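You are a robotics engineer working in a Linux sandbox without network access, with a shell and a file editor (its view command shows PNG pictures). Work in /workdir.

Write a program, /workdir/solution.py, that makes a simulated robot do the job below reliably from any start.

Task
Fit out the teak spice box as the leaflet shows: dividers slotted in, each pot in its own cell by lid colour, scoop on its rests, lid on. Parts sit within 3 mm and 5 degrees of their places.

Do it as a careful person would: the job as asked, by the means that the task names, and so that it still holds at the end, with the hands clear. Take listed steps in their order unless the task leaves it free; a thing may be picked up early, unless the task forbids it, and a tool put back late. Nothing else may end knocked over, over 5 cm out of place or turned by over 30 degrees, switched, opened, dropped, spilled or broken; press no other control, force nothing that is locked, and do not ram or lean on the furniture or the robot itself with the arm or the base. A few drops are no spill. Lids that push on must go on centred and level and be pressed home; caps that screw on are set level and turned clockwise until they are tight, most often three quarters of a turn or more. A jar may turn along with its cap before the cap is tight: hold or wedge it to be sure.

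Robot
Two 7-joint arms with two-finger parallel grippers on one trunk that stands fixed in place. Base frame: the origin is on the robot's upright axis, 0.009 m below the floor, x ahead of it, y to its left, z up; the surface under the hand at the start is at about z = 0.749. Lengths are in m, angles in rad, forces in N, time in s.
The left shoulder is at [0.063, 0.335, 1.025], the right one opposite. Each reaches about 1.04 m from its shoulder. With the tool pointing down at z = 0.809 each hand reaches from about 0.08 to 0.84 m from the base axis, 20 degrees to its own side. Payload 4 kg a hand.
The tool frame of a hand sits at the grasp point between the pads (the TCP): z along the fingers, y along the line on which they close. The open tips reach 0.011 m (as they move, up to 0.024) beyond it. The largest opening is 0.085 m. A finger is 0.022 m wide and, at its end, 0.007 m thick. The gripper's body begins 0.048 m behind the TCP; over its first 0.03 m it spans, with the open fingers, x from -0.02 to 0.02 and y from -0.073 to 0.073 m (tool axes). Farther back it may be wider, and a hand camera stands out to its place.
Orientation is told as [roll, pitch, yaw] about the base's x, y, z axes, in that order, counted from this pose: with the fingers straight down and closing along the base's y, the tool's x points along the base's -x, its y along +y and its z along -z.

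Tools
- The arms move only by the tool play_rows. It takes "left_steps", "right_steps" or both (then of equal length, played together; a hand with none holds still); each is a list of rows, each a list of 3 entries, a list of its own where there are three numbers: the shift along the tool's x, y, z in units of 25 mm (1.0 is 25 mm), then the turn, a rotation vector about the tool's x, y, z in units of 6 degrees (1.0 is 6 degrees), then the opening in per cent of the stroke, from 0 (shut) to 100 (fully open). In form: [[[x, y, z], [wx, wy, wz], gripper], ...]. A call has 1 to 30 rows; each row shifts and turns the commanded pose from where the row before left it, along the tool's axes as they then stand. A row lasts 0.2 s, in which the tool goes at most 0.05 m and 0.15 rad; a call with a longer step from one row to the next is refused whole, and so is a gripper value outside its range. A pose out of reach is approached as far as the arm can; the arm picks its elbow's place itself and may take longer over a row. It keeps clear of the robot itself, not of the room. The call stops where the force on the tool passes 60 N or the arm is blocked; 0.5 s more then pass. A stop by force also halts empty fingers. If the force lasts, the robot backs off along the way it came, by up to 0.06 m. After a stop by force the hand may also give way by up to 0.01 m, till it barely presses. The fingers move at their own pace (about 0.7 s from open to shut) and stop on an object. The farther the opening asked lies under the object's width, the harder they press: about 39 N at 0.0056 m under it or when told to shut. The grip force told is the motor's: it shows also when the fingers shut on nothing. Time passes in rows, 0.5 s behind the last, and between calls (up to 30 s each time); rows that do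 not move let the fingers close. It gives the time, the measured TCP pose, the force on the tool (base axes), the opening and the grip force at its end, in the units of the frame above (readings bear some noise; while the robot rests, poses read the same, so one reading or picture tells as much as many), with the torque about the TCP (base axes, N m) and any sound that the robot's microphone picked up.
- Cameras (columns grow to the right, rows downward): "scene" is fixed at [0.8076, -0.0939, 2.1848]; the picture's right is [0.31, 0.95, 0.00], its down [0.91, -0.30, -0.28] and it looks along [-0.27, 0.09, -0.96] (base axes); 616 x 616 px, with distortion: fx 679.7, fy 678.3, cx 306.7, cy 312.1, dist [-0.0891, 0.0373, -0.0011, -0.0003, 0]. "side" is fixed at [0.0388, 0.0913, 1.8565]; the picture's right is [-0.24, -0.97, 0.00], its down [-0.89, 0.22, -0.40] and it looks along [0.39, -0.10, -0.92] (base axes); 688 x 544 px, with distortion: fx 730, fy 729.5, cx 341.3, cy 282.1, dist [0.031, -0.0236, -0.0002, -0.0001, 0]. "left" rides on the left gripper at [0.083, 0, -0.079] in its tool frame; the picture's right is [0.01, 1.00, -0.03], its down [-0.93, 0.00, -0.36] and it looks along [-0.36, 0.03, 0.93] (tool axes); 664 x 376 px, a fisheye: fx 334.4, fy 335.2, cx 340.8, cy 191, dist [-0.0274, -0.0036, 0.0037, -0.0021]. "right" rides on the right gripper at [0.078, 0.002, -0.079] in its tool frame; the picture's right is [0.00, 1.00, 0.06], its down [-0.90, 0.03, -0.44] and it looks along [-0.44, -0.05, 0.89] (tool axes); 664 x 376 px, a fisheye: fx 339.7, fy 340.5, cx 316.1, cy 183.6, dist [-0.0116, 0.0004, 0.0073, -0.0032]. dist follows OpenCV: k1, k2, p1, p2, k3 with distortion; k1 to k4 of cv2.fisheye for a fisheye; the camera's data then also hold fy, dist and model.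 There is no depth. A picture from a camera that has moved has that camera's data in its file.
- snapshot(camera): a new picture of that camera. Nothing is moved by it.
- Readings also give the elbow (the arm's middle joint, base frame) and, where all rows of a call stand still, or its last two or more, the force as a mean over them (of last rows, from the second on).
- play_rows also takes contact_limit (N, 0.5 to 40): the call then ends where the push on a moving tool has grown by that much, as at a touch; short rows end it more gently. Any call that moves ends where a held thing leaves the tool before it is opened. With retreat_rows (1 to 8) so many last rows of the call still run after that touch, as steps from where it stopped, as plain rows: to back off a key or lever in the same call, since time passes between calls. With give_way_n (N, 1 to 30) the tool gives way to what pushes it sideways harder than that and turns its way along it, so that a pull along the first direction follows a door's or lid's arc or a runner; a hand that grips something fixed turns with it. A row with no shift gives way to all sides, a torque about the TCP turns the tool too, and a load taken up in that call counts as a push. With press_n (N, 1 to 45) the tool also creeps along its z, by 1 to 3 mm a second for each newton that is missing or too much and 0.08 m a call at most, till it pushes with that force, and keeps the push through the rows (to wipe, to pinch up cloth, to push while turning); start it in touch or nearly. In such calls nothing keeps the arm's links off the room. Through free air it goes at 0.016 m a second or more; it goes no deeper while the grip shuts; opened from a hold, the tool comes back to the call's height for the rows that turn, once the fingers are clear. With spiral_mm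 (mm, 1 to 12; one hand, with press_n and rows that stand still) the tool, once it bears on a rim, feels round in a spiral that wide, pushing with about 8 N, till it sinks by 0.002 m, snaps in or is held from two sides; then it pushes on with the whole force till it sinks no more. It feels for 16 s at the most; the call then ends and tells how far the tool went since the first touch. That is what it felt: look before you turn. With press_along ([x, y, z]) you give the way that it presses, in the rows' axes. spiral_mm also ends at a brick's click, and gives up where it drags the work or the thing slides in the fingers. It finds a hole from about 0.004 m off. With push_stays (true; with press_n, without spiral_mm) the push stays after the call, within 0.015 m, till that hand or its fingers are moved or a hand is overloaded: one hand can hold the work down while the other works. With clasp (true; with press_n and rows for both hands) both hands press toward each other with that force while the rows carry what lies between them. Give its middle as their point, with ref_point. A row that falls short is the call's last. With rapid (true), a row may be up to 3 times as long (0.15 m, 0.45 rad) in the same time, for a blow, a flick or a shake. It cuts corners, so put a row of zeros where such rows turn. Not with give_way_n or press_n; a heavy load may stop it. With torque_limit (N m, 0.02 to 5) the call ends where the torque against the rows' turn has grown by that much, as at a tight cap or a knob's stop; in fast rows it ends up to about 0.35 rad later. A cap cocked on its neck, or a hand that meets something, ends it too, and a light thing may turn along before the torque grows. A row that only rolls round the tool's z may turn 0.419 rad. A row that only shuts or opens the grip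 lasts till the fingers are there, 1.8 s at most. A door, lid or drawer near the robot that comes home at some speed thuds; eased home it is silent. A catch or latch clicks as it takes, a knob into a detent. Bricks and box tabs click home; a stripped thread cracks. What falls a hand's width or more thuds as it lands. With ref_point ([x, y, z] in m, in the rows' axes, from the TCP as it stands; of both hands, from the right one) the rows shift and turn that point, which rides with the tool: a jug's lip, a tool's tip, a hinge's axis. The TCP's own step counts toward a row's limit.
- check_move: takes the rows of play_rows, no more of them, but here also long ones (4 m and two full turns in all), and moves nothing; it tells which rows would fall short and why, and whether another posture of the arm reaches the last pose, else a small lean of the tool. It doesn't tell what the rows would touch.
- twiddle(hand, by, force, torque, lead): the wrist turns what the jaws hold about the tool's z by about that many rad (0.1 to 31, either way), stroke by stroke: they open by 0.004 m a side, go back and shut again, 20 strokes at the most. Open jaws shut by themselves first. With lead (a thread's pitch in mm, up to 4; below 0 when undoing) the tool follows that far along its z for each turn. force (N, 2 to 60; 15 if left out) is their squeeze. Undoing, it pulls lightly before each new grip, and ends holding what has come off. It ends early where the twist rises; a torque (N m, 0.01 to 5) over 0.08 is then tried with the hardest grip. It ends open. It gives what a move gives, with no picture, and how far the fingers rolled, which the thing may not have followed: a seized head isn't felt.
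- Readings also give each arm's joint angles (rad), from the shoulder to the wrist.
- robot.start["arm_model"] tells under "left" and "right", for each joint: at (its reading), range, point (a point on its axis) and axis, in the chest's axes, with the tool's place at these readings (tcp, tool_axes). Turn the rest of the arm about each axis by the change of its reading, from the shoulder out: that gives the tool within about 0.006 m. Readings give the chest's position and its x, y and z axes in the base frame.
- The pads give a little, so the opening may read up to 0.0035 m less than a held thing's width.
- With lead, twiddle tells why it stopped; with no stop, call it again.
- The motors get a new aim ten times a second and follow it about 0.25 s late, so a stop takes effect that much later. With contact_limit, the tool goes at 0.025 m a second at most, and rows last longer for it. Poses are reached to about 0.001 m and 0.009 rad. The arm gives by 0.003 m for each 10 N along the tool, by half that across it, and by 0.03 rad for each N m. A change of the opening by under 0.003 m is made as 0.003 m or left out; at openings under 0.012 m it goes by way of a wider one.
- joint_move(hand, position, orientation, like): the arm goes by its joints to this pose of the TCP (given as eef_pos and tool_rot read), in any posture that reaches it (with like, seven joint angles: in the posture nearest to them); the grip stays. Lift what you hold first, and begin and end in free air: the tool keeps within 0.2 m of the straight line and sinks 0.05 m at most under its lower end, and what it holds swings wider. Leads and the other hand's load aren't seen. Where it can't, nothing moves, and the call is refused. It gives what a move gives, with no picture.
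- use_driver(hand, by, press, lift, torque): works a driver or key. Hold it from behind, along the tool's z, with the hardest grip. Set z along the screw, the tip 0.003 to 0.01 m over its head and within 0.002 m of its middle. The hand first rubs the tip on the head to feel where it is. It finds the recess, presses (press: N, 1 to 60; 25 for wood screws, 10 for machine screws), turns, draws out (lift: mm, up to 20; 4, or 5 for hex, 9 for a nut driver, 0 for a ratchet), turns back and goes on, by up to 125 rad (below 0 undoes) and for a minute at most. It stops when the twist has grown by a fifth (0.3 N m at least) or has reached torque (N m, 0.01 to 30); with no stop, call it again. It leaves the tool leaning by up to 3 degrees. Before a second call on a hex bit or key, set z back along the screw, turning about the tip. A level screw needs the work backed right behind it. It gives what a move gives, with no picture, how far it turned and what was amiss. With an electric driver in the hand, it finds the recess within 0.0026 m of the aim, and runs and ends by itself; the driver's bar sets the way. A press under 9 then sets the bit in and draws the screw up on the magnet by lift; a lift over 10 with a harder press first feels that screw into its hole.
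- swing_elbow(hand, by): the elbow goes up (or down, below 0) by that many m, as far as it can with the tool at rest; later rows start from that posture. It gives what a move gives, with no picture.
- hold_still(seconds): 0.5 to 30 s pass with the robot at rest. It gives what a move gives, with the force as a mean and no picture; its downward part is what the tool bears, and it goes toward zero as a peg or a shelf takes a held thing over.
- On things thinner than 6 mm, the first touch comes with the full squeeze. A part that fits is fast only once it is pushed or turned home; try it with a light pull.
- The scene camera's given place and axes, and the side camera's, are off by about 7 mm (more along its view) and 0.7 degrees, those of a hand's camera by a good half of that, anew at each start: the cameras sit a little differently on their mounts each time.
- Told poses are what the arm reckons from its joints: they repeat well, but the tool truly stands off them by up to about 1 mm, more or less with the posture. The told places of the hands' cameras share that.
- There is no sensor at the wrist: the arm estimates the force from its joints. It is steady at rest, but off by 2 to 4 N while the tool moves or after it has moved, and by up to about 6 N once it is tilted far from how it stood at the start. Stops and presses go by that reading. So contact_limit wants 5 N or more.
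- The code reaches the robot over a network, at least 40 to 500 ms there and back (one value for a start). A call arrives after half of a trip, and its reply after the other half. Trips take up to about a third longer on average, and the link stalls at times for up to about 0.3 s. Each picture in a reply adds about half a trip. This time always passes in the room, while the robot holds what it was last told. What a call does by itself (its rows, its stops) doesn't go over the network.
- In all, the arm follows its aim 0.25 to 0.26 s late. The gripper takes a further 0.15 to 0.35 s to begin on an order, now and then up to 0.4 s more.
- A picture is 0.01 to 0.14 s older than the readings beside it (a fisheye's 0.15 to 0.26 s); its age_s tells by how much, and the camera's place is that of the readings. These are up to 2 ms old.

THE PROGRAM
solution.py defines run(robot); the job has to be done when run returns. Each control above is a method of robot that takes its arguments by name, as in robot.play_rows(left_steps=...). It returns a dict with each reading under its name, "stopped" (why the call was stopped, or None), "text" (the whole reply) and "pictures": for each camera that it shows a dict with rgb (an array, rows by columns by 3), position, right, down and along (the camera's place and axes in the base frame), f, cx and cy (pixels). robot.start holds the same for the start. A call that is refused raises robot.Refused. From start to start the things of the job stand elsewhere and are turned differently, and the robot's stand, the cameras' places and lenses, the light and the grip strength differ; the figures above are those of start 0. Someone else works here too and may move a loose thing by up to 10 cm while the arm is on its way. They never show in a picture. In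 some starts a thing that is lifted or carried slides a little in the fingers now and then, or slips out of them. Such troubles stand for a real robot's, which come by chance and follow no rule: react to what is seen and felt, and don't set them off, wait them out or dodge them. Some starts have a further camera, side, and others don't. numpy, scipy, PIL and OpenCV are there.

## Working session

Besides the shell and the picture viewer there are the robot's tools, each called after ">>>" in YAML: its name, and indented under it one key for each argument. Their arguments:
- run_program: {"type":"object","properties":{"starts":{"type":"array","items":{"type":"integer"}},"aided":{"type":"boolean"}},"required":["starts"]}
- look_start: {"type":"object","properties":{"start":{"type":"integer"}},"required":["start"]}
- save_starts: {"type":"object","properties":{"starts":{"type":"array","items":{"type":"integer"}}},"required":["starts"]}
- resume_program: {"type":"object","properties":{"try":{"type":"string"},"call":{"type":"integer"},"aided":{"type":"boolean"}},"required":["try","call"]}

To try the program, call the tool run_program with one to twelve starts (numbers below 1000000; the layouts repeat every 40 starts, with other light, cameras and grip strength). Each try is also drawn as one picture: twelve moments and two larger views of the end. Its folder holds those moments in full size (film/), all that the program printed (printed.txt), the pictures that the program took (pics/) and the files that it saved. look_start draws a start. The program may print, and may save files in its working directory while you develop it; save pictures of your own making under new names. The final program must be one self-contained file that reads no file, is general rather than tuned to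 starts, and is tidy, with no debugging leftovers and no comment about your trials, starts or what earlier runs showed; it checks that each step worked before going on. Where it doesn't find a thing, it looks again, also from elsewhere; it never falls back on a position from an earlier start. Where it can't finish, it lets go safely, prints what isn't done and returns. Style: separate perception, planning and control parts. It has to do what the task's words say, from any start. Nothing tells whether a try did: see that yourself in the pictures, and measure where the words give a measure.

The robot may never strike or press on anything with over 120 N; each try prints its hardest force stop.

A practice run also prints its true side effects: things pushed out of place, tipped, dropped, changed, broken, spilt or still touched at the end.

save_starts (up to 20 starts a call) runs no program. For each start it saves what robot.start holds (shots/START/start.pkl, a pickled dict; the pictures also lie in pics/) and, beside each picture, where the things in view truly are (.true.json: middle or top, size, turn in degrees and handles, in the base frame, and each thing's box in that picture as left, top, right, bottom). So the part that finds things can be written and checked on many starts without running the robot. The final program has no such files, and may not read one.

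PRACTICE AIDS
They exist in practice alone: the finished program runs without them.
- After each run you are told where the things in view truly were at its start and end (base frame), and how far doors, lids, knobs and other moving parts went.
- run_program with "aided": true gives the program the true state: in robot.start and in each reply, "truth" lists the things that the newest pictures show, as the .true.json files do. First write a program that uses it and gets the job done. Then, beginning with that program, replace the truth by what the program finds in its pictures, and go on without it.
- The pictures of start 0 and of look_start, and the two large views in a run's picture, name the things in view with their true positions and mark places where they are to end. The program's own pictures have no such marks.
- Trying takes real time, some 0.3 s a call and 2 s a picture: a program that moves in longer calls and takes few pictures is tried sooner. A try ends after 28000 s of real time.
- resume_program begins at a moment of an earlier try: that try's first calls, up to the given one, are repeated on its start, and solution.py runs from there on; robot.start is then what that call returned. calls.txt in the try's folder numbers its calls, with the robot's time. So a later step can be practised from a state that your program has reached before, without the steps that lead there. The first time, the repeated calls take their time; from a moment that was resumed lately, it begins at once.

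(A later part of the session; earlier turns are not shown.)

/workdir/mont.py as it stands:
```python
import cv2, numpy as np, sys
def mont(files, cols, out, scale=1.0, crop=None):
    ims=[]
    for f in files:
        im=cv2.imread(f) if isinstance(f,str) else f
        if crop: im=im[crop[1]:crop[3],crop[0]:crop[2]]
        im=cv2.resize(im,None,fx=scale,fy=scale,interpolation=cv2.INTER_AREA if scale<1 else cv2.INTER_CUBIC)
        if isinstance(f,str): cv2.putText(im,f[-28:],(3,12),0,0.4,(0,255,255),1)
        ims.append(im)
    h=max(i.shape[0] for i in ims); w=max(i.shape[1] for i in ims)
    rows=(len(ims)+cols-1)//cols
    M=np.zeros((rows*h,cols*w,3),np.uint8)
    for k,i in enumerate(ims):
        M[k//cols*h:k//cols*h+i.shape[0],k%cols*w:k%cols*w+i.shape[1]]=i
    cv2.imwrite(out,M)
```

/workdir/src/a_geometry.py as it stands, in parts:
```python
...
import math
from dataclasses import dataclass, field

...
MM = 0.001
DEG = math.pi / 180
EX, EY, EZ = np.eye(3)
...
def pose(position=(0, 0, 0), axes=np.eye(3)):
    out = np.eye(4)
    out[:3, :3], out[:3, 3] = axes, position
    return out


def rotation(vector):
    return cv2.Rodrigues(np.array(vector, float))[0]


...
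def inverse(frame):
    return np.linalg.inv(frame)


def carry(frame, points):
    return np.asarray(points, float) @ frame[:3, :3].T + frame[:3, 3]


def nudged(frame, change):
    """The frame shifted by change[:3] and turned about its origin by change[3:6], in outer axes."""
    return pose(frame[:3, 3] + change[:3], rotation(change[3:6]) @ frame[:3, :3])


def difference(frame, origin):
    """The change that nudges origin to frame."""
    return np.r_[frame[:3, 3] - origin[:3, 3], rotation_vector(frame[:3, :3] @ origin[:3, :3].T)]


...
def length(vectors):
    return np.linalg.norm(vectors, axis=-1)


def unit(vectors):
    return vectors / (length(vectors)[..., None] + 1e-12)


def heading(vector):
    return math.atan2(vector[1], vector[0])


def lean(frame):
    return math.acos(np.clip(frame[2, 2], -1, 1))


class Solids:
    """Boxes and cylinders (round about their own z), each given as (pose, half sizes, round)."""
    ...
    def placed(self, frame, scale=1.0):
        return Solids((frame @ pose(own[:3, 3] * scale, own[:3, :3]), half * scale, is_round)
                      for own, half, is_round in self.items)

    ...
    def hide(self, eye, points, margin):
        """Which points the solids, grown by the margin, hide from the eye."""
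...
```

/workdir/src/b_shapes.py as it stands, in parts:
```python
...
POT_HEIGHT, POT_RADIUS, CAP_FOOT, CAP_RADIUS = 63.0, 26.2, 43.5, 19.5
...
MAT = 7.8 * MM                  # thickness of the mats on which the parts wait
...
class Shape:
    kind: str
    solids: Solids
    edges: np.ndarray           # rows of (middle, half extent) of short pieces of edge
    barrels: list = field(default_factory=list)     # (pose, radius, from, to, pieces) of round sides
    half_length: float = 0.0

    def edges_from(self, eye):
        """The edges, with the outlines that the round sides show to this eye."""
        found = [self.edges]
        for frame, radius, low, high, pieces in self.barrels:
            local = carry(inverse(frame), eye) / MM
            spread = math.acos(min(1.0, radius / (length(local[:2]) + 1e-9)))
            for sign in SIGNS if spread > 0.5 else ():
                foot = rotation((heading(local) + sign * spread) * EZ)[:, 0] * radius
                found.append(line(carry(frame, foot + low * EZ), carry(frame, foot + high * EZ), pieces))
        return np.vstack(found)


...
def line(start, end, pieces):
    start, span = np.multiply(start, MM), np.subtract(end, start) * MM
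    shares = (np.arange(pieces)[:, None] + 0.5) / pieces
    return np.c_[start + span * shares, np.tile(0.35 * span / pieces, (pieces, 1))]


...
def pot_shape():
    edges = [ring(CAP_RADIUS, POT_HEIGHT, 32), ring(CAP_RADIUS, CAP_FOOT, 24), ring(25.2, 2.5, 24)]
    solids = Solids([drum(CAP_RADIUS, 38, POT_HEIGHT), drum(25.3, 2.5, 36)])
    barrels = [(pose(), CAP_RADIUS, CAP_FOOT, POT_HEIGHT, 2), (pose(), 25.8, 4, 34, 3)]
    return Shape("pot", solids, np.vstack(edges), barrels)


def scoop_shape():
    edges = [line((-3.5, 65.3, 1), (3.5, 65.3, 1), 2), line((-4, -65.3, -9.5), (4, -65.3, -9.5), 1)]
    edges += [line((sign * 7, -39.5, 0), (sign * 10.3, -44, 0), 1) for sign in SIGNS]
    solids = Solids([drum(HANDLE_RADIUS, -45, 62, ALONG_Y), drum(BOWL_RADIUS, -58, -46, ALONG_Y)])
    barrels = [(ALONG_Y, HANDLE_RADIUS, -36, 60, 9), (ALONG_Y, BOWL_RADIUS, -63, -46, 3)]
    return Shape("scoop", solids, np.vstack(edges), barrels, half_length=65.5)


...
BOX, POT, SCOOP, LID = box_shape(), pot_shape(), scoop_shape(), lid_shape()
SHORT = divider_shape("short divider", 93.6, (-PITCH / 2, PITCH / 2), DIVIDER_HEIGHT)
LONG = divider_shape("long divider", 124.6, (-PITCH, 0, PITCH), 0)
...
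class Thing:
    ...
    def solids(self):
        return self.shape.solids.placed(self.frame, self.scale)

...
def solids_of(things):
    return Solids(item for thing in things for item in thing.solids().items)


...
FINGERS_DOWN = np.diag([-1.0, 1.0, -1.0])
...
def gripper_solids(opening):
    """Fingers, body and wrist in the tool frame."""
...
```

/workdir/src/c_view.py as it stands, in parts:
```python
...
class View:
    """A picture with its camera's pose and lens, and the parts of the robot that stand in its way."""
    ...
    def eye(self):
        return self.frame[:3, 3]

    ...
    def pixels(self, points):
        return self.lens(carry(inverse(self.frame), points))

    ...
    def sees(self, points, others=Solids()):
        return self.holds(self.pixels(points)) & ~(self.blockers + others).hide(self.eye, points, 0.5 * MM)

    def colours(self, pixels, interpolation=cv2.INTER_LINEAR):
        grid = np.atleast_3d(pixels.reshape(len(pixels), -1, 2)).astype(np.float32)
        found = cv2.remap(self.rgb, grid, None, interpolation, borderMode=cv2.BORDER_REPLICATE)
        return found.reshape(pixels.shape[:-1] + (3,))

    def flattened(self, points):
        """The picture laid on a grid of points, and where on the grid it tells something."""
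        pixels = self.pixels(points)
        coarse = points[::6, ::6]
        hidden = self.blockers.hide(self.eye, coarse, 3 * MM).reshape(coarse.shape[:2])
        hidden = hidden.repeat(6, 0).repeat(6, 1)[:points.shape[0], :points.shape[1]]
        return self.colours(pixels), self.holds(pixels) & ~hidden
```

View /workdir/v/a.png

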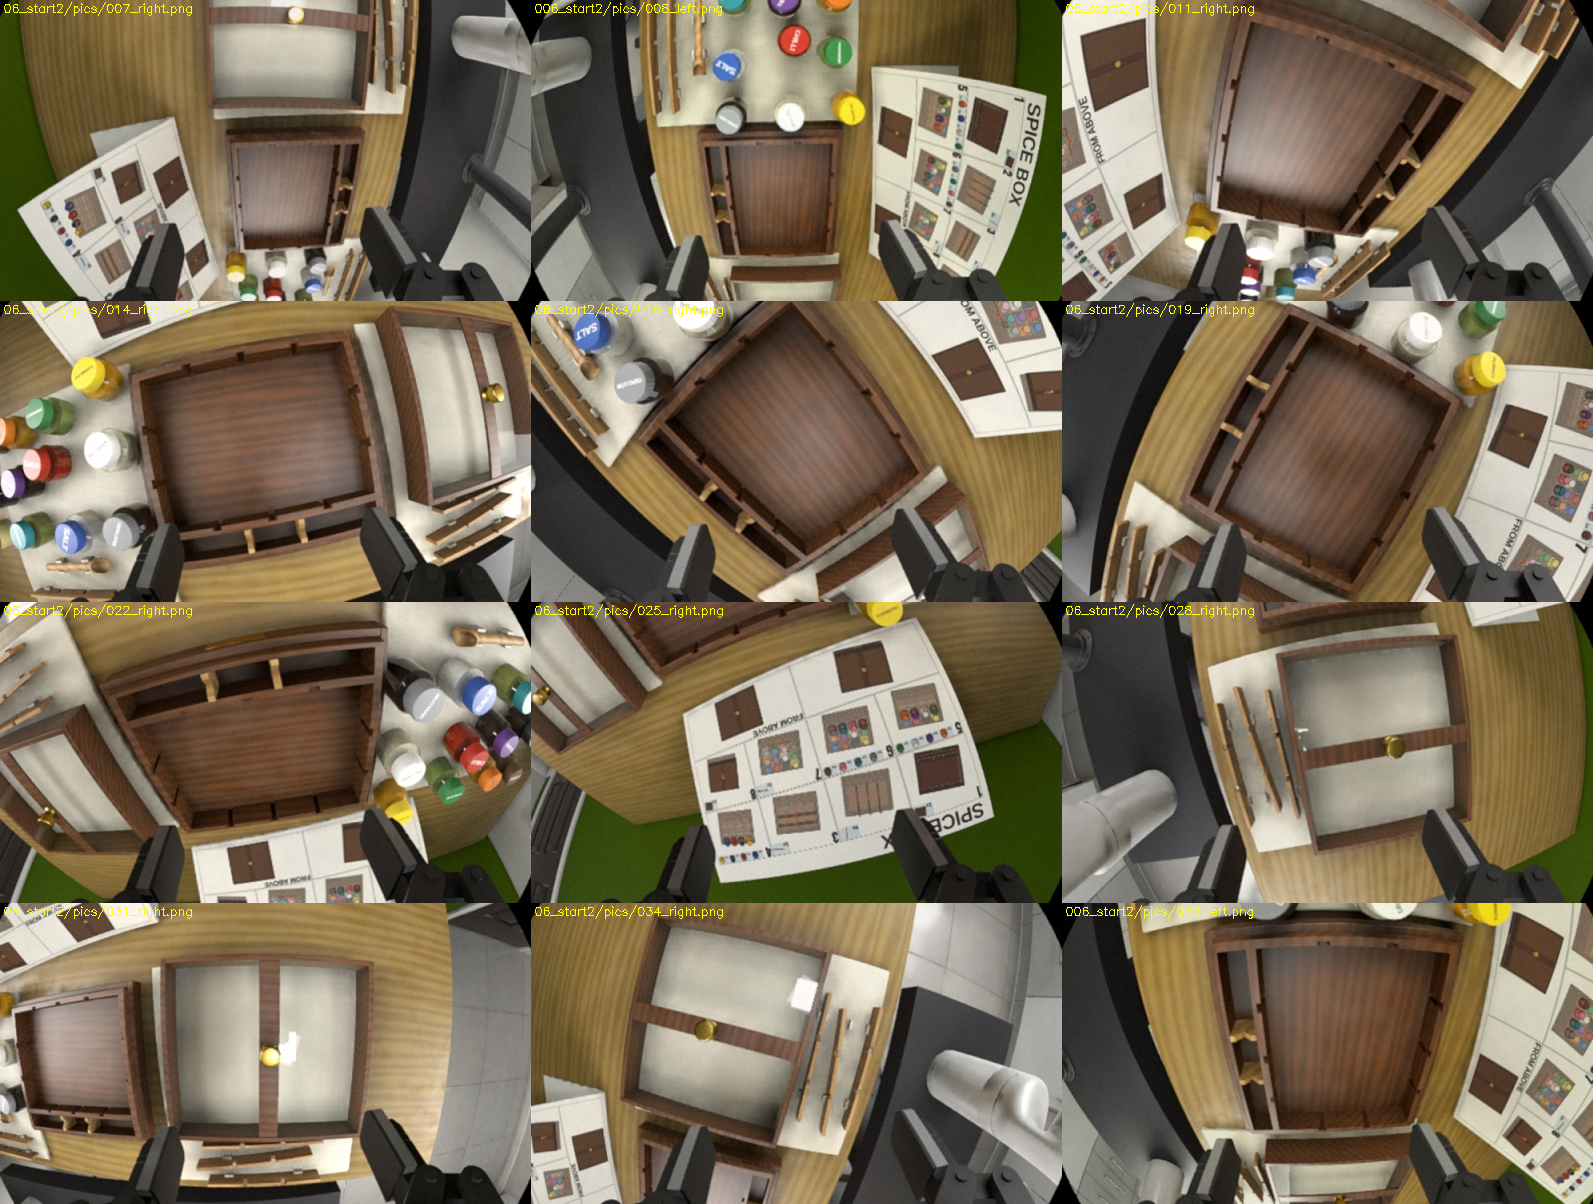

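```bash
cd /workdir && cat > src/d_fit.py <<'EOF'


# ======================================================================================
# Perception: laying the shapes' edges on the edges in pictures
# ======================================================================================

class Play:
    """A freedom that things or views share: spreads of shift and turn (in own axes, about a pivot) and of size."""

    def __init__(self, members, shift, turn, size=0.0, pivot=np.eye(4)):
        self.members, self.pivot, self.used = members, pivot, np.zeros(7)
        self.spread = np.r_[np.broadcast_to(shift, 3) * MM, np.broadcast_to(turn, 3) * DEG, size]

    def slopes(self, member, points, pull):
        if member not in self.members:
            return np.zeros((len(points), 7))
        pivot = member.frame @ self.pivot
        arm, pull = carry(inverse(pivot), points), pull @ pivot[:3, :3]
        return np.c_[pull, np.cross(arm, pull), (arm * pull).sum(1)] * self.spread

    def use(self, change):
        self.used += change
        step = change * self.spread
        for member in self.members:
            member.frame = member.frame @ self.pivot @ nudged(pose(), step) @ inverse(self.pivot)
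            if step[6]:
                member.scale *= 1 + step[6]


def visible_edges(thing, view, others):
    edges = thing.shape.edges_from(carry(inverse(thing.frame), view.eye) / thing.scale) * thing.scale
    points, extents = carry(thing.frame, edges[:, :3]), edges[:, 3:] @ thing.frame[:3, :3].T
    seen = view.sees(points, others) & ~thing.solids().hide(view.eye, points, -0.3 * MM)
    return points[seen], extents[seen]


class Trace:
    """For each visible piece of a thing's edges, the picture's edges beside it: offsets in pixels and strengths."""

    PEAKS = 8

    def __init__(self, thing, view, points, extents, plays, reach):
        self.thing, self.view, self.points, self.extents = thing, view, points, extents
        centres = view.pixels(points)
        alongs = view.pixels(points + extents) - centres
        normals = unit(alongs)[:, ::-1] * [1, -1]
        pull = ((view.pixels(points + 1e-5 * np.eye(3)[:, None]) - centres) * normals).sum(-1).T / 1e-5
        self.slopes = np.hstack([play.slopes(thing, points, pull) - play.slopes(view, points, pull) for play in plays])
        self.offsets, self.strengths = self._peaks(centres, alongs, normals, reach)
        gaps = centres[None] - centres[:, None]
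        across = np.abs((gaps * normals[:, None]).sum(-1))
        distinct = length(np.cross(points[None] - points[:, None], unit(extents)[:, None])) > 1.5 * MM
        crowded = (np.abs(normals @ normals.T) > 0.95) & (length(gaps) < 14) & (across < 3.5) & distinct
        self.blur = np.where(crowded.any(1), 2.0, 1.0)

    def _peaks(self, centres, alongs, normals, reach):
        steps = np.arange(-reach - 2, reach + 2.1, 0.5)
        strip = steps[:, None, None] * normals[:, None, None] + np.linspace(-1, 1, 5)[:, None] * alongs[:, None, None]
        profile = self.view.colours(centres[:, None, None] + strip, cv2.INTER_CUBIC).mean(2)
        slope = 2 * length(gaussian_filter1d(profile, 1.2, axis=1, order=1))
        before, here, after = slope[:, :-2], slope[:, 1:-1], slope[:, 2:]
        offsets = steps[1:-1] + np.clip(0.25 * (before - after) / np.minimum(before - 2 * here + after, -1e-6), -1, 1)
        strengths = ((here >= before) & (here > after)) * here ** 2 / (here ** 2 + 4 * here + 25)
        strengths[:, :2] = strengths[:, -2:] = 0
        best = np.argsort(-strengths, 1)[:, :self.PEAKS]
        return np.take_along_axis(offsets, best, 1), np.take_along_axis(strengths, best, 1)


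class Match:
    """The traces of things in views as one linear problem in the plays."""

    WORTH = 2.0     # of a piece of edge that is found, against the use of the plays

    def __init__(self, things, views, plays, others, reach):
        self.plays, self.traces = plays, []
        for thing, view in itertools.product(things, views):
            in_the_way = solids_of(other for other in {*things, *others} if other is not thing)
            points, extents = visible_edges(thing, view, in_the_way)
            if len(points):
                self.traces.append(Trace(thing, view, points, extents, plays, reach))
        self.used = np.concatenate([play.used for play in plays])
        self.change = np.zeros(len(self.used))
        if self.traces:
            self.slopes, self.offsets, self.strengths, self.blur = (
                np.concatenate([getattr(trace, name) for trace in self.traces]).astype(np.float32)
                for name in ("slopes", "offsets", "strengths", "blur"))

    @staticmethod
    def _agreement(trace, changes, width):
        misses = trace.offsets - (changes.astype(np.float32) @ trace.slopes.T)[..., None]
        return trace.strengths * np.exp(-0.5 * np.minimum((misses / (width * trace.blur[:, None])) ** 2, 50))

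    def _score(self, changes, width):
        found = self._agreement(self, changes, width).max(-1) / self.blur
        return self.WORTH * found.sum(-1) - 0.5 * ((changes + self.used) ** 2).sum(-1)

    def _improved(self, changes, width):
        agreement = self._agreement(self, changes, width)
        aims = self.offsets[np.arange(len(self.offsets)), agreement.argmax(-1)]
        weighted = self.slopes.T * (self.WORTH * agreement.max(-1) / (width * self.blur) ** 2)[:, None].astype(float)
        self.information = weighted @ self.slopes + np.eye(len(self.used))
        return np.linalg.solve(self.information, weighted @ aims[..., None] - self.used[:, None])[..., 0]

    def solve(self, widths, guesses=0):
        if not self.traces:
            return
        changes = np.vstack([self.change, np.random.default_rng(0).normal(0, 1.1, (guesses, len(self.used)))])
        for width in widths:
            kept = min(40, (2 * len(changes) + 1) // 3)
            changes = self._improved(changes[np.argsort(-self._score(changes, width))[:kept]], width)
        self.change = changes[self._score(changes, widths[-1]).argmax()]
        for play, change in zip(self.plays, self.change.reshape(-1, 7)):
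            play.use(change)

    def found(self, thing, view=None):
        """How well each visible piece of the thing's edges is found, from 0 to 1."""
        return np.concatenate([[]] + [self._agreement(trace, self.change, 0.8).max(-1) for trace in self.traces
                                      if trace.thing is thing and view in (None, trace.view)])

    def support(self, thing, view=None):
        found = self.found(thing, view)
        return found.sum() / (len(found) + 3)


def fit(things, views, plays, others=(), reach=12):
    """Uses the plays so that the things' edges, now up to reach pixels off, lie on those in the views."""
    if reach > 3:
        widths = np.geomspace(max(2.0, reach / 6), 1.0, 7)
        Match(things, views, plays, others, reach).solve(widths, guesses=600)
    for widths in ((1.5, 1.2, 1.0, 0.8), (0.8, 0.7, 0.6, 0.6)):
        match = Match(things, views, plays, others, 3)
        match.solve(widths)
    return match


class Chart:
    """The edges that views show on level planes round a centre, for sweeping a shape over them."""

    def __init__(self, views, centre, half, cell):
        self.views, self.cell, self.levels = views, cell, {}
        self.count = np.ceil(np.broadcast_to(half, 2) / cell).astype(int)
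        self.corner = centre[:2] - self.count * cell
        self.grid = self.corner + np.moveaxis(np.indices(2 * self.count + 1), 0, -1) * cell

    def edges(self, height):
        """At each cell the strength of an edge, as a vector at twice the angle of its normal."""
        if height not in self.levels:
            total, seen_by = 0.0, 0.0
            for view in self.views:
                image, seen = view.flattened(np.dstack([self.grid, np.full(self.grid.shape[:2], height)]))
                along_x, along_y = (cv2.Sobel(image, -1, dx, 1 - dx) / 8 for dx in (0, 1))
                doubled = np.dstack([(along_x ** 2 - along_y ** 2).sum(-1), (2 * along_x * along_y).sum(-1)])
                size = length(doubled)
                total += doubled * (seen / (size + 12 * np.sqrt(size) + 30))[..., None]
                seen_by += seen
            mean = (total / np.maximum(seen_by, 0.7 * len(self.views))[..., None]).astype(np.float32)
            self.levels[height] = mean - 0.7 * cv2.blur(mean, (13, 13))
        return self.levels[height]

    def sweep(self, thing, turns, count, apart):
        """The best places for the thing at its height, turned by any of the angles: a list of (score, thing)."""
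        outline = thing.shape.outline * thing.scale
        margin = math.ceil(length(outline[:, :2]).max() / self.cell) + 1
        heights = np.round(carry(thing.frame, outline[:, :3])[:, 2] / (2 * MM)) * 2 * MM
        planes = {height: np.pad(np.moveaxis(self.edges(height), -1, 0), ((0, 0), (margin, margin), (margin, margin)))
                  for height in set(heights)}
        rows, columns = self.grid.shape[:2]
        best, best_turn = np.full((rows, columns), -1.0, np.float32), np.zeros((rows, columns))
        for turn in turns:
            axes = rotation(turn * EZ) @ thing.frame[:3, :3]
            cells = np.round(outline[:, :3] @ axes[:2].T / self.cell).astype(int) + margin
            angles = 2 * np.arctan2(outline[:, 3:] @ axes[1], outline[:, 3:] @ axes[0])
            score = np.zeros((rows, columns), np.float32)
            for (row, column), angle, height in zip(cells, angles, heights):
                for plane, share in zip(planes[height], (-math.cos(angle), -math.sin(angle))):
                    cv2.scaleAdd(plane[row:row + rows, column:column + columns], share / len(cells), score, score)
            best_turn[score > best] = turn
            best = np.maximum(best, score)
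        found = []
        for _ in range(count):
            cell = np.unravel_index(best.argmax(), best.shape)
            frame = pose([*self.grid[cell], thing.frame[2, 3]], rotation(best_turn[cell] * EZ) @ thing.frame[:3, :3])
            found.append((float(best[cell]), replace(thing, frame=frame)))
            best[length((self.grid - self.grid[cell]) @ frame[:2, :2] / apart) < 1] = -1
        return found
EOF
python - <<'EOF'
import re
p='/workdir/src/a_geometry.py'; s=open(p).read()
s=s.replace("from dataclasses import dataclass, field","from dataclasses import dataclass, field, replace"); open(p,'w').write(s)
p='/workdir/src/b_shapes.py'; s=open(p).read()
s=s.replace('''    half_length: float = 0.0

''','''    half_length: float = 0.0
    outline: np.ndarray = None  # the level edges by which it is sought from above

    def __post_init__(self):
        if self.outline is None:
            self.outline = self.edges[self.edges[:, 5] == 0]

''')
s=s.replace('''np.vstack(edges), barrels)
''','''np.vstack(edges), barrels, outline=edges[0])
''')
s=s.replace('''    return Shape("scoop", solids, np.vstack(edges), barrels, half_length=65.5)
''','''    shape = Shape("scoop", solids, np.vstack(edges), barrels, half_length=65.5)
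    return replace(shape, outline=shape.edges_from(10 * EZ))
''')
open(p,'w').write(s)
EOF
cat > lib.py <<'EOF'
import glob,pickle,time,sys,os
os.environ.setdefault('OMP_NUM_THREADS','1'); os.environ.setdefault('OPENBLAS_NUM_THREADS','1')
_src=''.join(open(f).read() for f in sorted(glob.glob('/workdir/src/*.py')))
open('/tmp/_all%d.py'%os.getpid(),'w').write(_src)
exec(compile(_src,'/tmp/_all%d.py'%os.getpid(),'exec'))
from mont import mont
np.set_printoptions(precision=3,suppress=True,linewidth=170)
def toolframe(r,side):
    return pose(r[side+'_eef_pos'],Rotation.from_euler('xyz',r[side+'_tool_rot']).as_matrix()@FINGERS_DOWN)
def mkview(e,corr=None):
    tag,cam,r,pic,tr=e
    bl=Solids()
    for s in ('left','right'):
        g=gripper_solids(r[s+'_width'])
        if s==cam: g=Solids(g.items[2:])
        bl=bl+g.placed(toolframe(r,s))
    return View(pic,cam,bl,pose() if corr is None else corr)
def draw(view,things,others=(),z=2,col=(0,255,0)):
    im=cv2.resize(view.rgb[...,::-1].astype(np.uint8),None,fx=z,fy=z,interpolation=cv2.INTER_CUBIC)
    for t in things:
        P,E=visible_edges(t,view,solids_of(o for o in {*things,*others} if o is not t))
        A,B=[((view.pixels(P+g*E)*z+(z-1)/2)*16).astype(int) for g in(.6,-.6)]
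        for a,b in zip(A,B): cv2.line(im,tuple(map(int,a)),tuple(map(int,b)),col,1,cv2.LINE_AA,4)
    return im
def truths(log):
    d={}
    for e in log:
        for t in e[4] or []: d[(t['name'],tuple(np.round(t['centre'],2)))]=t
    return list(d.values())
EOF
cat > t1.py <<'EOF'
exec(open('lib.py').read())
for s in (1,2,26,29):
    log=pickle.load(open(f'runs/006_start{s}/log.pkl','rb')); tb=[t for t in truths(log) if 'box' in t['name']][0]
    print(s,tb['centre'],round(tb['size'][0]/.2813,4),{k:v for k,v in tb.items() if k not in('centre','name','box')})
    print('  elbow',[e[2]['left_elbow'][1] for e in log if e[1]=='left'])
    for e in log[:3]:
        v=mkview(e); t0=time.time()
        ch=Chart([v],np.array([.58,0]),(.38,.40),3*MM)
        c=[x for k in (.85,.89,.93,.97,1.01) for x in ch.sweep(Thing(BOX,pose([0,0,.742]),k),np.arange(-24,25,3)*DEG,2,.03)]
        c.sort(key=lambda x:-x[0]); t1=time.time()
        for sc,b in c[:3]:
            m=fit([b],[v],[Play([b],(4,4,2),(.3,.3,1.5),.02)])
            print('  ',e[1],round(sc,3),b.frame[:3,3],round(heading(b.frame[:3,0])/DEG,1),round(b.scale,3),round(m.support(b),2),round(t1-t0,1),round(time.time()-t1,1))
EOF
python t1.py
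```

```text
1 [0.672, -0.076, 0.772] 0.9918 {'size': [0.279, 0.249, 0.045], 'yaw': -91.0, 'tilt': 0, 'foot_top_z': [0.75, 0.794]}
  elbow [0.2831, 0.2039, 0.1169, 0.1838, 0.308, 0.1711, 0.367, 0.3248, 0.232]
   right 0.23 [ 0.679 -0.068  0.742] -1.4 1.017 0.59 0.5 0.0
   right 0.176 [ 0.671 -0.078  0.744] -1.6 0.927 0.35 0.5 0.1
   right 0.161 [ 0.679 -0.068  0.743] -1.4 1.017 0.6 0.5 0.1
   left 0.223 [ 0.675 -0.075  0.742] -0.5 0.997 0.59 0.5 0.0
   left 0.203 [ 0.674 -0.074  0.742] -0.5 0.994 0.59 0.5 0.1
   left 0.199 [0.58  0.212 0.742] 0.8 0.933 0.33 0.5 0.1
   scene 0.257 [ 0.672 -0.075  0.742] -1.9 1.012 0.66 0.5 0.0
   scene 0.188 [ 0.672 -0.075  0.743] -1.9 1.011 0.66 0.5 0.1
   scene 0.179 [ 0.672 -0.074  0.743] -1.8 1.01 0.66 0.5 0.1
2 [0.456, -0.001, 0.768] 1.0025 {'size': [0.282, 0.252, 0.045], 'yaw': -93.0, 'tilt': 0, 'foot_top_z': [0.746, 0.791]}
  elbow [0.292, 0.281, 0.146, 0.2611, 0.4171, 0.2011, 0.342, 0.332, 0.3322]
   right 0.328 [0.452 0.003 0.742] -3.0 1.012 0.67 0.5 0.0
   right 0.223 [0.452 0.003 0.742] -3.1 1.011 0.67 0.5 0.1
   right 0.186 [0.454 0.039 0.742] -3.0 1.01 0.53 0.5 0.1
   left 0.336 [ 0.457 -0.001  0.742] -2.5 0.978 0.64 0.5 0.0
   left 0.269 [ 0.457 -0.001  0.742] -2.5 0.978 0.64 0.5 0.1
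   left 0.248 [ 0.457 -0.001  0.742] -2.5 0.978 0.64 0.5 0.1
   scene 0.353 [ 0.46  -0.015  0.742] -2.4 1.006 0.77 0.5 0.0
   scene 0.223 [0.717 0.127 0.742] 2.7 0.858 0.6 0.5 0.1
   scene 0.221 [ 0.46  -0.015  0.742] -2.4 1.006 0.77 0.5 0.1
26 [0.718, -0.062, 0.755] 0.8674 {'size': [0.244, 0.218, 0.039], 'yaw': -77.0, 'tilt': 0, 'foot_top_z': [0.736, 0.775]}
  elbow [0.29, 0.2221, 0.0692, 0.183, 0.2852, 0.1349, 0.395, 0.304, 0.217]
   right 0.284 [ 0.714 -0.07   0.742] 12.6 0.846 0.66 0.5 0.0
   right 0.182 [ 0.715 -0.07   0.741] 12.6 0.849 0.66 0.5 0.0
   right 0.168 [ 0.719 -0.054  0.742] 12.6 0.979 0.46 0.5 0.1
   left 0.257 [ 0.709 -0.059  0.742] 12.7 0.848 0.66 0.5 0.0
   left 0.187 [ 0.709 -0.059  0.742] 12.7 0.848 0.66 0.5 0.0
   left 0.186 [0.636 0.221 0.742] -1.8 0.858 0.46 0.5 0.1
   scene 0.27 [ 0.727 -0.07   0.742] 12.8 0.873 0.77 0.5 0.0
   scene 0.258 [ 0.727 -0.07   0.742] 12.8 0.872 0.77 0.5 0.1
   scene 0.223 [ 0.728 -0.07   0.741] 12.8 0.874 0.77 0.5 0.1
29 [0.717, -0.034, 0.752] 0.8852 {'size': [0.249, 0.223, 0.04], 'yaw': -82.0, 'tilt': 0, 'foot_top_z': [0.732, 0.772]}
  elbow [0.2659, 0.217, 0.085, 0.183, 0.303, 0.153, 0.4071, 0.308, 0.2239]
   right 0.272 [ 0.716 -0.037  0.742] 7.9 0.876 0.64 0.5 0.0
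   right 0.247 [ 0.716 -0.038  0.742] 7.9 0.874 0.64 0.5 0.1
   right 0.178 [ 0.717 -0.037  0.74 ] 7.9 0.879 0.64 0.5 0.1
   left 0.244 [ 0.71  -0.019  0.742] 8.0 0.858 0.72 0.5 0.0
   left 0.175 [ 0.711 -0.019  0.742] 8.0 0.859 0.72 0.5 0.0
   left 0.16 [ 0.714 -0.014  0.743] 7.9 0.901 0.52 0.5 0.1
   scene 0.296 [ 0.725 -0.03   0.742] 7.6 0.875 0.77 0.5 0.0
   scene 0.272 [ 0.725 -0.03   0.742] 7.6 0.874 0.77 0.5 0.1
   scene 0.227 [ 0.725 -0.03   0.741] 7.6 0.876 0.77 0.5 0.1
```

```bash
cd /workdir && ls src && cat > t2.py <<'EOF'
exec(open('lib.py').read())
def calibrate(box, groups):
    plays=[Play([box],(15,15,15),(.02,.02,3),.05)]
    views=[v for g in groups for v in g]
    for g in groups: plays.append(Play(g,4,.4))
    for v in views:
        told=v.frame.copy()
        m=fit([box],[v],[Play([v],7,.5)],reach=24)
        own=Play([v],.3,.05); own.used[:6]=difference(inverse(told)@v.frame,pose())/own.spread[:6]; plays.append(own)
    for _ in range(2): m=fit([box],views,plays,reach=3)
    return m,plays
if __name__=='__main__':
  for s in (1,2,26,29):
    log=pickle.load(open(f'runs/006_start{s}/log.pkl','rb')); tb=[t for t in truths(log) if 'box' in t['name']][0]
    print(s,tb['centre'][:2],tb['foot_top_z'][0],round(tb['size'][0]/.2813,4),tb['yaw']+90)
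    v=mkview(log[0]); ch=Chart([v],np.array([.58,0]),(.38,.40),3*MM)
    b0=max([x for k in (.85,.89,.93,.97,1.01) for x in ch.sweep(Thing(BOX,pose([0,0,.742]),k),np.arange(-24,25,3)*DEG,1,.03)],key=lambda x:x[0])[1]
    fit([b0],[v],[Play([b0],(4,4,2),(0,0,1.5),.02)])
    for sides in (['right'],['left'],['right','left']):
        t0=time.time(); b=replace(b0); G=[[mkview(e) for e in log if e[0]=='cal' and e[1]==c] for c in sides]
        m,pl=calibrate(b,G)
        print('  ',sides,(b.frame[:3,3]/MM).round(1),round(heading(b.frame[:3,0])/DEG,2),round(b.scale,4),np.array([m.support(b,v) for g in G for v in g]).round(2),round(time.time()-t0,1))
        for p in pl[1:1+len(G)]: print('      mount',(p.used*p.spread)[:3]/MM,(p.used*p.spread)[3:6]/DEG)
        print('      view rms',np.sqrt(np.mean([(p.used*p.spread)[:6]**2 for p in pl[1+len(G):]],0))/np.r_[[MM]*3,[DEG]*3])
    pickle.dump((b.frame,b.scale,{c:nudged(pose(),p.used*p.spread) for c,p in zip(sides,pl[1:3])}),open(f'runs/006_start{s}/cal.pkl','wb'))
    if s==2: mont([draw(v,[b]) for v in (G[0][1],G[1][2])],1,'v/a.png')
EOF
python t2.py
```

```text
a_geometry.py
b_shapes.py
c_view.py
d_fit.py
f_reach.py
h_hand.py
1 [0.672, -0.076] 0.75 0.9918 -1.0
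   ['right'] [671.9 -76.3 749.7] -1.45 1.0004 [0.67 0.6  0.6  0.6  0.65] 0.3
      mount [ 1.377 -1.416 -0.454] [0.43  0.138 0.169]
      view rms [0.031 0.034 0.099 0.02  0.011 0.022]
   ['left'] [672.6 -75.8 750.1] -0.86 0.9784 [0.58 0.62 0.59 0.57 0.63] 0.3
      mount [ 0.552 -0.787 -0.816] [-0.319  0.012  0.444]
      view rms [0.04  0.026 0.163 0.023 0.013 0.009]
   ['right', 'left'] [672.3 -76.1 749.6] -1.2 0.9877 [0.67 0.6  0.6  0.6  0.65 0.58 0.62 0.59 0.57 0.63] 0.6
      mount [ 0.945 -1.752  3.718] [ 0.435  0.221 -0.067]
      mount [ 1.177 -0.711 -3.35 ] [-0.32  -0.108  0.765]
      view rms [0.191 0.142 0.156 0.028 0.033 0.021]
2 [0.456, -0.001] 0.746 1.0025 -3.0
   ['right'] [454.7  -0.4 745. ] -2.84 1.0145 [0.69 0.67 0.68 0.65 0.69] 0.3
      mount [-1.953 -3.729  0.094] [-0.301  0.075  0.009]
      view rms [0.062 0.038 0.264 0.024 0.015 0.018]
   ['left'] [455.3  -0.9 746.7] -2.79 0.9552 [0.67 0.66 0.65 0.6  0.67] 0.3
      mount [ 0.834 -3.819 -1.296] [-0.291 -0.09   0.195]
      view rms [0.054 0.049 0.131 0.011 0.011 0.003]
   ['right', 'left'] [455.   -0.7 746.2] -2.81 0.9806 [0.68 0.68 0.68 0.65 0.69 0.67 0.66 0.65 0.6  0.67] 0.6
      mount [-1.868 -3.929  9.713] [-0.294  0.085 -0.016]
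      mount [ 0.882 -3.45  -9.392] [-0.299 -0.097  0.213]
      view rms [0.179 0.165 0.175 0.032 0.028 0.014]
26 [0.718, -0.062] 0.736 0.8674 13.0
   ['right'] [717.6 -62.3 735.8] 12.86 0.8594 [0.65 0.66 0.64 0.62 0.71] 0.3
      mount [-1.14   1.308  0.376] [-0.107  0.088 -0.143]
      view rms [0.063 0.062 0.065 0.019 0.013 0.011]
   ['left'] [717.2 -62.2 736.3] 12.97 0.8431 [0.64 0.66 0.65 0.62 0.71] 0.3
      mount [4.126 2.975 0.362] [ 0.462 -0.174 -0.345]
      view rms [0.079 0.043 0.114 0.013 0.006 0.026]
   ['right', 'left'] [717.4 -62.3 735.9] 12.92 0.8513 [0.65 0.65 0.64 0.61 0.71 0.64 0.66 0.65 0.62 0.71] 0.6
      mount [-1.296  1.131  3.191] [-0.116  0.119 -0.202]
      mount [ 4.216  3.036 -2.352] [ 0.462 -0.191 -0.3  ]
      view rms [0.109 0.095 0.097 0.019 0.016 0.021]
29 [0.717, -0.034] 0.732 0.8852 8.0
   ['right'] [717.  -34.6 731.2] 7.64 0.9013 [0.66 0.62 0.62 0.61 0.71] 0.3
      mount [-1.501 -3.849  0.247] [-0.285  0.153  0.476]
      view rms [0.068 0.048 0.216 0.019 0.025 0.017]
   ['left'] [717.2 -33.7 733.1] 8.03 0.8728 [0.71 0.68 0.67 0.66 0.72] 0.3
      mount [ 0.883  5.005 -0.866] [-0.214  0.118 -0.044]
      view rms [0.23  0.134 0.2   0.035 0.043 0.039]
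   ['right', 'left'] [717.2 -34.2 731.6] 7.84 0.8867 [0.66 0.61 0.62 0.61 0.71 0.71 0.68 0.67 0.66 0.72] 0.6
      mount [-1.776 -4.118  5.064] [-0.287  0.207  0.291]
      mount [ 1.272  4.858 -4.528] [-0.23   0.052  0.129]
      view rms [0.176 0.281 0.235 0.053 0.033 0.027]
```

```bash
cd /workdir && sed -i 's/plays.append(Play(g,4,.4))/plays.append(Play(g,(4,4,15),.4))/; s/\[Play(\[v\],7,.5)\]/[Play([v],(7,7,12),.5)]/; s/if e\[0\]==.cal. and e\[1\]==c/if e[0] in("cal","over") and e[1]==c/' t2.py && python t2.py
```

```text
1 [0.672, -0.076] 0.75 0.9918 -1.0
   ['right'] [671.9 -76.4 749.9] -1.29 0.9906 [0.6  0.67 0.6  0.6  0.6  0.65] 0.3
      mount [ 1.097 -1.507  2.522] [0.423 0.2   0.008]
      view rms [0.053 0.103 0.085 0.024 0.012 0.023]
   ['left'] [672.7 -75.8 749.6] -1.01 0.9962 [0.59 0.58 0.62 0.59 0.58 0.63] 0.3
      mount [ 0.852 -0.559 -6.128] [-0.323 -0.058  0.591]
      view rms [0.066 0.03  0.158 0.02  0.017 0.009]
   ['right', 'left'] [672.3 -76.1 749.4] -1.16 0.994 [0.59 0.67 0.6  0.6  0.59 0.65 0.58 0.58 0.62 0.59 0.57 0.63] 0.7
      mount [ 0.936 -1.668  1.859] [ 0.427  0.23  -0.116]
      mount [ 1.145 -0.62  -5.186] [-0.322 -0.098  0.723]
      view rms [0.178 0.146 0.157 0.028 0.03  0.021]
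2 [0.456, -0.001] 0.746 1.0025 -3.0
   ['right'] [454.8  -0.4 744.9] -2.7 1.0122 [0.67 0.69 0.67 0.68 0.65 0.69] 0.4
      mount [-2.142 -3.895  0.919] [-0.31   0.122 -0.115]
      view rms [0.08  0.093 0.248 0.021 0.014 0.013]
   ['left'] [455.3  -0.9 745.6] -2.79 1.0041 [0.64 0.67 0.66 0.64 0.6  0.67] 0.3
      mount [  0.797  -3.189 -16.702] [-0.288 -0.079  0.2  ]
      view rms [0.042 0.052 0.126 0.011 0.012 0.007]
   ['right', 'left'] [455.   -0.7 745.6] -2.79 1.0055 [0.66 0.68 0.67 0.68 0.65 0.69 0.64 0.67 0.66 0.65 0.6  0.67] 0.7
      mount [-1.858 -3.659  2.414] [-0.297  0.085 -0.037]
      mount [  0.821  -3.147 -17.269] [-0.289 -0.087  0.199]
      view rms [0.174 0.162 0.175 0.031 0.026 0.014]
26 [0.718, -0.062] 0.736 0.8674 13.0
   ['right'] [717.6 -62.3 735.7] 12.99 0.863 [0.66 0.65 0.66 0.64 0.62 0.71] 0.4
      mount [-1.481  1.341 -0.839] [-0.123  0.166 -0.275]
      view rms [0.06  0.085 0.064 0.019 0.014 0.015]
   ['left'] [717.2 -62.2 735.8] 13.06 0.8677 [0.68 0.64 0.66 0.65 0.62 0.71] 0.3
      mount [ 4.098  3.51  -8.436] [ 0.483 -0.147 -0.436]
      view rms [0.085 0.068 0.112 0.021 0.006 0.023]
   ['right', 'left'] [717.4 -62.3 735.6] 13.06 0.8654 [0.66 0.65 0.66 0.64 0.62 0.71 0.68 0.64 0.66 0.65 0.62 0.71] 0.7
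      mount [-1.614  1.353 -1.747] [-0.129  0.201 -0.338]
      mount [ 4.09   3.356 -7.35 ] [ 0.481 -0.138 -0.436]
      view rms [0.137 0.087 0.1   0.021 0.022 0.019]
29 [0.717, -0.034] 0.732 0.8852 8.0
   ['right'] [717.  -34.7 731.6] 7.87 0.8827 [0.63 0.66 0.61 0.62 0.6  0.71] 0.4
      mount [-1.964 -4.069  6.412] [-0.296  0.265  0.245]
      view rms [0.074 0.119 0.196 0.021 0.033 0.021]
   ['left'] [717.3 -33.8 732.5] 7.94 0.8902 [0.72 0.71 0.68 0.68 0.66 0.72] 0.3
      mount [ 1.262  5.429 -6.528] [-0.173  0.027  0.027]
      view rms [0.234 0.165 0.205 0.044 0.055 0.031]
   ['right', 'left'] [717.3 -34.2 731.4] 7.91 0.8875 [0.63 0.66 0.61 0.62 0.6  0.71 0.72 0.71 0.68 0.67 0.66 0.72] 0.7
      mount [-1.871 -4.2    4.943] [-0.307  0.257  0.203]
      mount [ 1.45   4.934 -4.508] [-0.195  0.016  0.048]
      view rms [0.201 0.268 0.264 0.049 0.041 0.028]
```

```bash
cd /workdir && cat > t3.py <<'EOF'
exec(open('lib.py').read())
def near(T,t,word):
    c=[x for x in T if word in x['name']]
    if not c: return ''
    mid=t.points([0,0,31.5 if word=='pot' else 15])
    x=min(c,key=lambda x:length(np.array(x['centre'])-mid)); d=(mid-x['centre'])/MM
    return f"{x['name'][:8]} {d.round(1)} tilt {x['tilt']}" if length(d)<25 else '--'
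for s in map(int,sys.argv[1:]):
    log=pickle.load(open(f'runs/006_start{s}/log.pkl','rb')); T=truths(log); F,k,C=pickle.load(open(f'runs/006_start{s}/cal.pkl','rb'))
    box=Thing(BOX,F,k); z=F[2,3]+MAT; ims=[]; print('START',s)
    for side,g,jobs in (('right',-1,[(LID,0,2,(.05,.05),3),(SHORT,0,6,(.005,.06),1.5)]),('left',1,[(POT,0,15,(.025,.025),1.5),(LONG,0,5,(.005,.06),1.5),(SCOOP,16*k,4,(.008,.03),1.5)])):
        V=[mkview(e,C[side]) for e in log if e[0]=='mat' and e[1]==side]; known=[box]
        for shape,dz,n,apart,cell in jobs:
            t0=time.time(); ch=Chart(V,F[:3,3]+[-.05,g*.33,0],(.30,.24),cell*MM)
            turns=[0] if shape is POT else heading(F[:3,0])+np.arange(-36,36.1,1.0 if shape is not LID else 3)*DEG
            c=ch.sweep(Thing(shape,pose([0,0,z+dz*MM]),k),turns,n,apart); t1=time.time(); new=[]
            for i,(sc,t) in enumerate(c):
                pl=Play([t],(2,2,3),(6,6,0),pivot=pose(POT_HEIGHT*MM*k*EZ)) if shape is POT else Play([t],(2,5,1.5),(.5,2 if shape is not LID else .5,1))
                m=fit([t],V,[pl],known+[o for _,o in c[:12] if shape is POT],reach=10)
                print(f'  {shape.kind[:5]} {sc:.2f} sup {m.support(t):.2f} z {(t.frame[2,3]-z)/MM:.1f} lean {lean(t.frame)/DEG:.1f} yaw {heading(t.frame[:3,0])/DEG:.1f}',near(T,t,shape.kind))
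                if i<{LID:1,SHORT:3,POT:12,LONG:2,SCOOP:1}[shape]: new.append(t)
            known+=new; print('  time',round(t1-t0,1),round(time.time()-t1,1))
        ims.append(draw(V[1],known))
    mont(ims,1,f'v/a{s}.png')
EOF
python t3.py 2 29
```

```text
START 2
  lid 0.32 sup 0.72 z 1.6 lean 0.1 yaw -4.2 
  lid 0.18 sup 0.42 z 1.7 lean 0.2 yaw -4.2 
  time 0.1 0.2
  short 0.36 sup 0.78 z 1.4 lean 0.8 yaw 3.5 short di [-0.5  0.2  0.9] tilt 0
  short 0.36 sup 0.77 z 1.5 lean 1.1 yaw -1.5 short di [-0.7  1.   1. ] tilt 0
  short 0.31 sup 0.79 z 2.0 lean 0.6 yaw -1.8 short di [-0.5  0.3  1.6] tilt 0
  short 0.26 sup 0.78 z 1.5 lean 0.7 yaw 3.5 short di [-0.5  0.2  1. ] tilt 0
  short 0.24 sup 0.79 z 2.1 lean 0.6 yaw -1.8 short di [-0.5  0.3  1.7] tilt 0
  short 0.23 sup 0.57 z 2.5 lean 1.0 yaw -1.8 --
  time 0.3 0.2
  pot 0.57 sup 0.74 z 3.3 lean 1.1 yaw -0.0 --
  pot 0.55 sup 0.72 z 2.8 lean 0.4 yaw 0.0 toor dal [0.1 0.6 2. ] tilt 0
  pot 0.53 sup 0.70 z 2.1 lean 1.4 yaw 0.0 cloves p [ 0.1 -1.   1.2] tilt 0
  pot 0.53 sup 0.72 z 2.3 lean 0.6 yaw -0.0 salt pot [ 0.6 -0.   1.4] tilt 0
  pot 0.51 sup 0.71 z 2.0 lean 0.5 yaw 0.0 --
  pot 0.51 sup 0.70 z 2.2 lean 1.2 yaw -0.0 chilli p [-0.   0.4  1.4] tilt 0
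  pot 0.50 sup 0.70 z 2.1 lean 1.2 yaw 0.0 turmeric [ 0.5 -1.   1.2] tilt 0
  pot 0.47 sup 0.69 z 1.0 lean 0.2 yaw 0.0 pepper p [0.2 0.4 0.1] tilt 0
  pot 0.45 sup 0.68 z 1.6 lean 1.0 yaw -0.0 cardamom [-0.1  0.4  0.7] tilt 0
  pot 0.43 sup 0.66 z 3.9 lean 0.4 yaw 0.0 urad dal [-0.2  0.4  3. ] tilt 0
  pot 0.39 sup 0.76 z -0.7 lean 14.6 yaw -0.0 hing pot [0.4 0.3 1.4] tilt 15
  pot 0.29 sup 0.59 z 1.9 lean 0.7 yaw 0.0 cumin po [-0.2 -0.   1. ] tilt 0
  pot 0.18 sup 0.31 z -3.5 lean 11.9 yaw -0.7 --
  pot 0.18 sup 0.29 z -2.9 lean 6.7 yaw 0.1 --
  pot 0.17 sup 0.34 z 5.0 lean 2.4 yaw 0.0 --
  time 0.1 0.6
  long  0.31 sup 0.80 z 2.1 lean 0.9 yaw -2.8 long div [-0.7  0.2  1.6] tilt 0
  long  0.28 sup 0.77 z 1.8 lean 0.5 yaw -2.8 long div [-0.1  0.3  1.3] tilt 0
  long  0.22 sup 0.62 z 2.4 lean 0.7 yaw -2.7 --
  long  0.22 sup 0.65 z 2.7 lean 0.7 yaw -2.8 --
  long  0.20 sup 0.67 z 2.7 lean 0.9 yaw -2.7 long div [ 0.5 21.7  2.2] tilt 0
  time 0.4 0.2
  scoop 0.42 sup 0.64 z 16.9 lean 0.4 yaw -2.8 
  scoop 0.25 sup 0.36 z 15.9 lean 0.2 yaw -13.7 
  scoop 0.25 sup 0.37 z 13.7 lean 0.1 yaw -0.9 
  scoop 0.24 sup 0.41 z 14.5 lean 0.2 yaw -2.5 
  time 0.2 0.1
START 29
  lid 0.36 sup 0.68 z 1.1 lean 0.2 yaw 1.9 
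  lid 0.18 sup 0.40 z 0.7 lean 0.5 yaw 1.9 
  time 0.1 0.1
  short 0.33 sup 0.79 z -0.6 lean 1.3 yaw 1.0 short di [ 0.1 -0.3 -1.1] tilt 0
  short 0.29 sup 0.75 z -0.6 lean 1.4 yaw 1.4 short di [ 0.6 -0.8 -1.1] tilt 0
  short 0.28 sup 0.74 z -0.2 lean 1.3 yaw -3.8 short di [ 0.4 -0.7 -0.7] tilt 0
  short 0.25 sup 0.74 z -0.5 lean 1.3 yaw 1.4 short di [ 0.7 -0.8 -1. ] tilt 0
  short 0.24 sup 0.74 z -0.1 lean 1.2 yaw -3.8 short di [ 0.5 -0.7 -0.6] tilt 0
  short 0.22 sup 0.79 z -0.5 lean 1.3 yaw 1.1 short di [ 0.2 -0.3 -1. ] tilt 0
  time 0.4 0.2
  pot 0.63 sup 0.78 z 1.2 lean 1.1 yaw 0.0 hing pot [ 1.7 -0.6  1.3] tilt 0
  pot 0.61 sup 0.75 z 1.6 lean 0.6 yaw 0.0 urad dal [ 1.2 -0.6  1.7] tilt 0
  pot 0.60 sup 0.78 z 1.0 lean 0.6 yaw -0.0 --
  pot 0.58 sup 0.73 z 0.4 lean 1.2 yaw 0.0 chilli p [1.5 0.2 0.5] tilt 0
  pot 0.58 sup 0.81 z 1.1 lean 1.0 yaw 0.0 salt pot [ 1.5 -0.9  1.3] tilt 0
  pot 0.57 sup 0.75 z 1.6 lean 0.7 yaw 0.0 turmeric [ 1.  -0.7  1.8] tilt 0
  pot 0.55 sup 0.74 z 0.4 lean 0.8 yaw -0.0 cloves p [1.2 0.3 0.5] tilt 0
  pot 0.53 sup 0.73 z -0.4 lean 1.1 yaw -0.0 --
  pot 0.51 sup 0.69 z 0.6 lean 1.1 yaw 0.0 pepper p [ 1.5 -1.   0.7] tilt 0
  pot 0.51 sup 0.75 z 2.0 lean 1.1 yaw -0.0 toor dal [1.6 0.8 2.1] tilt 0
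  pot 0.50 sup 0.68 z 0.6 lean 0.2 yaw -0.0 cumin po [ 1.1 -0.3  0.8] tilt 0
  pot 0.47 sup 0.73 z 0.6 lean 0.9 yaw 0.0 cardamom [ 1.6 -1.4  0.7] tilt 0
  pot 0.19 sup 0.29 z -2.1 lean 9.8 yaw -0.2 --
  pot 0.19 sup 0.43 z -0.5 lean 9.8 yaw 0.1 --
  pot 0.16 sup 0.40 z 6.5 lean 9.5 yaw 0.4 --
  time 0.1 0.6
  long  0.35 sup 0.83 z -0.1 lean 0.3 yaw -1.8 long div [ 0.8  0.2 -0.6] tilt 0
  long  0.33 sup 0.84 z -0.5 lean 0.6 yaw -6.3 long div [ 1.  -0.1 -1. ] tilt 0
  long  0.23 sup 0.60 z 0.3 lean 0.4 yaw -1.9 --
  long  0.22 sup 0.84 z -0.5 lean 0.6 yaw -6.3 long div [ 1.1 -0.1 -1. ] tilt 0
  long  0.21 sup 0.65 z -0.4 lean 0.5 yaw -6.3 --
  time 0.4 0.2
  scoop 0.48 sup 0.68 z 13.9 lean 0.3 yaw -2.0 
  scoop 0.29 sup 0.35 z 11.8 lean 0.1 yaw -7.6 
  scoop 0.26 sup 0.32 z 12.3 lean 0.2 yaw -7.4 
  scoop 0.25 sup 0.41 z 12.3 lean 0.3 yaw -1.2 
  time 0.2 0.1
```

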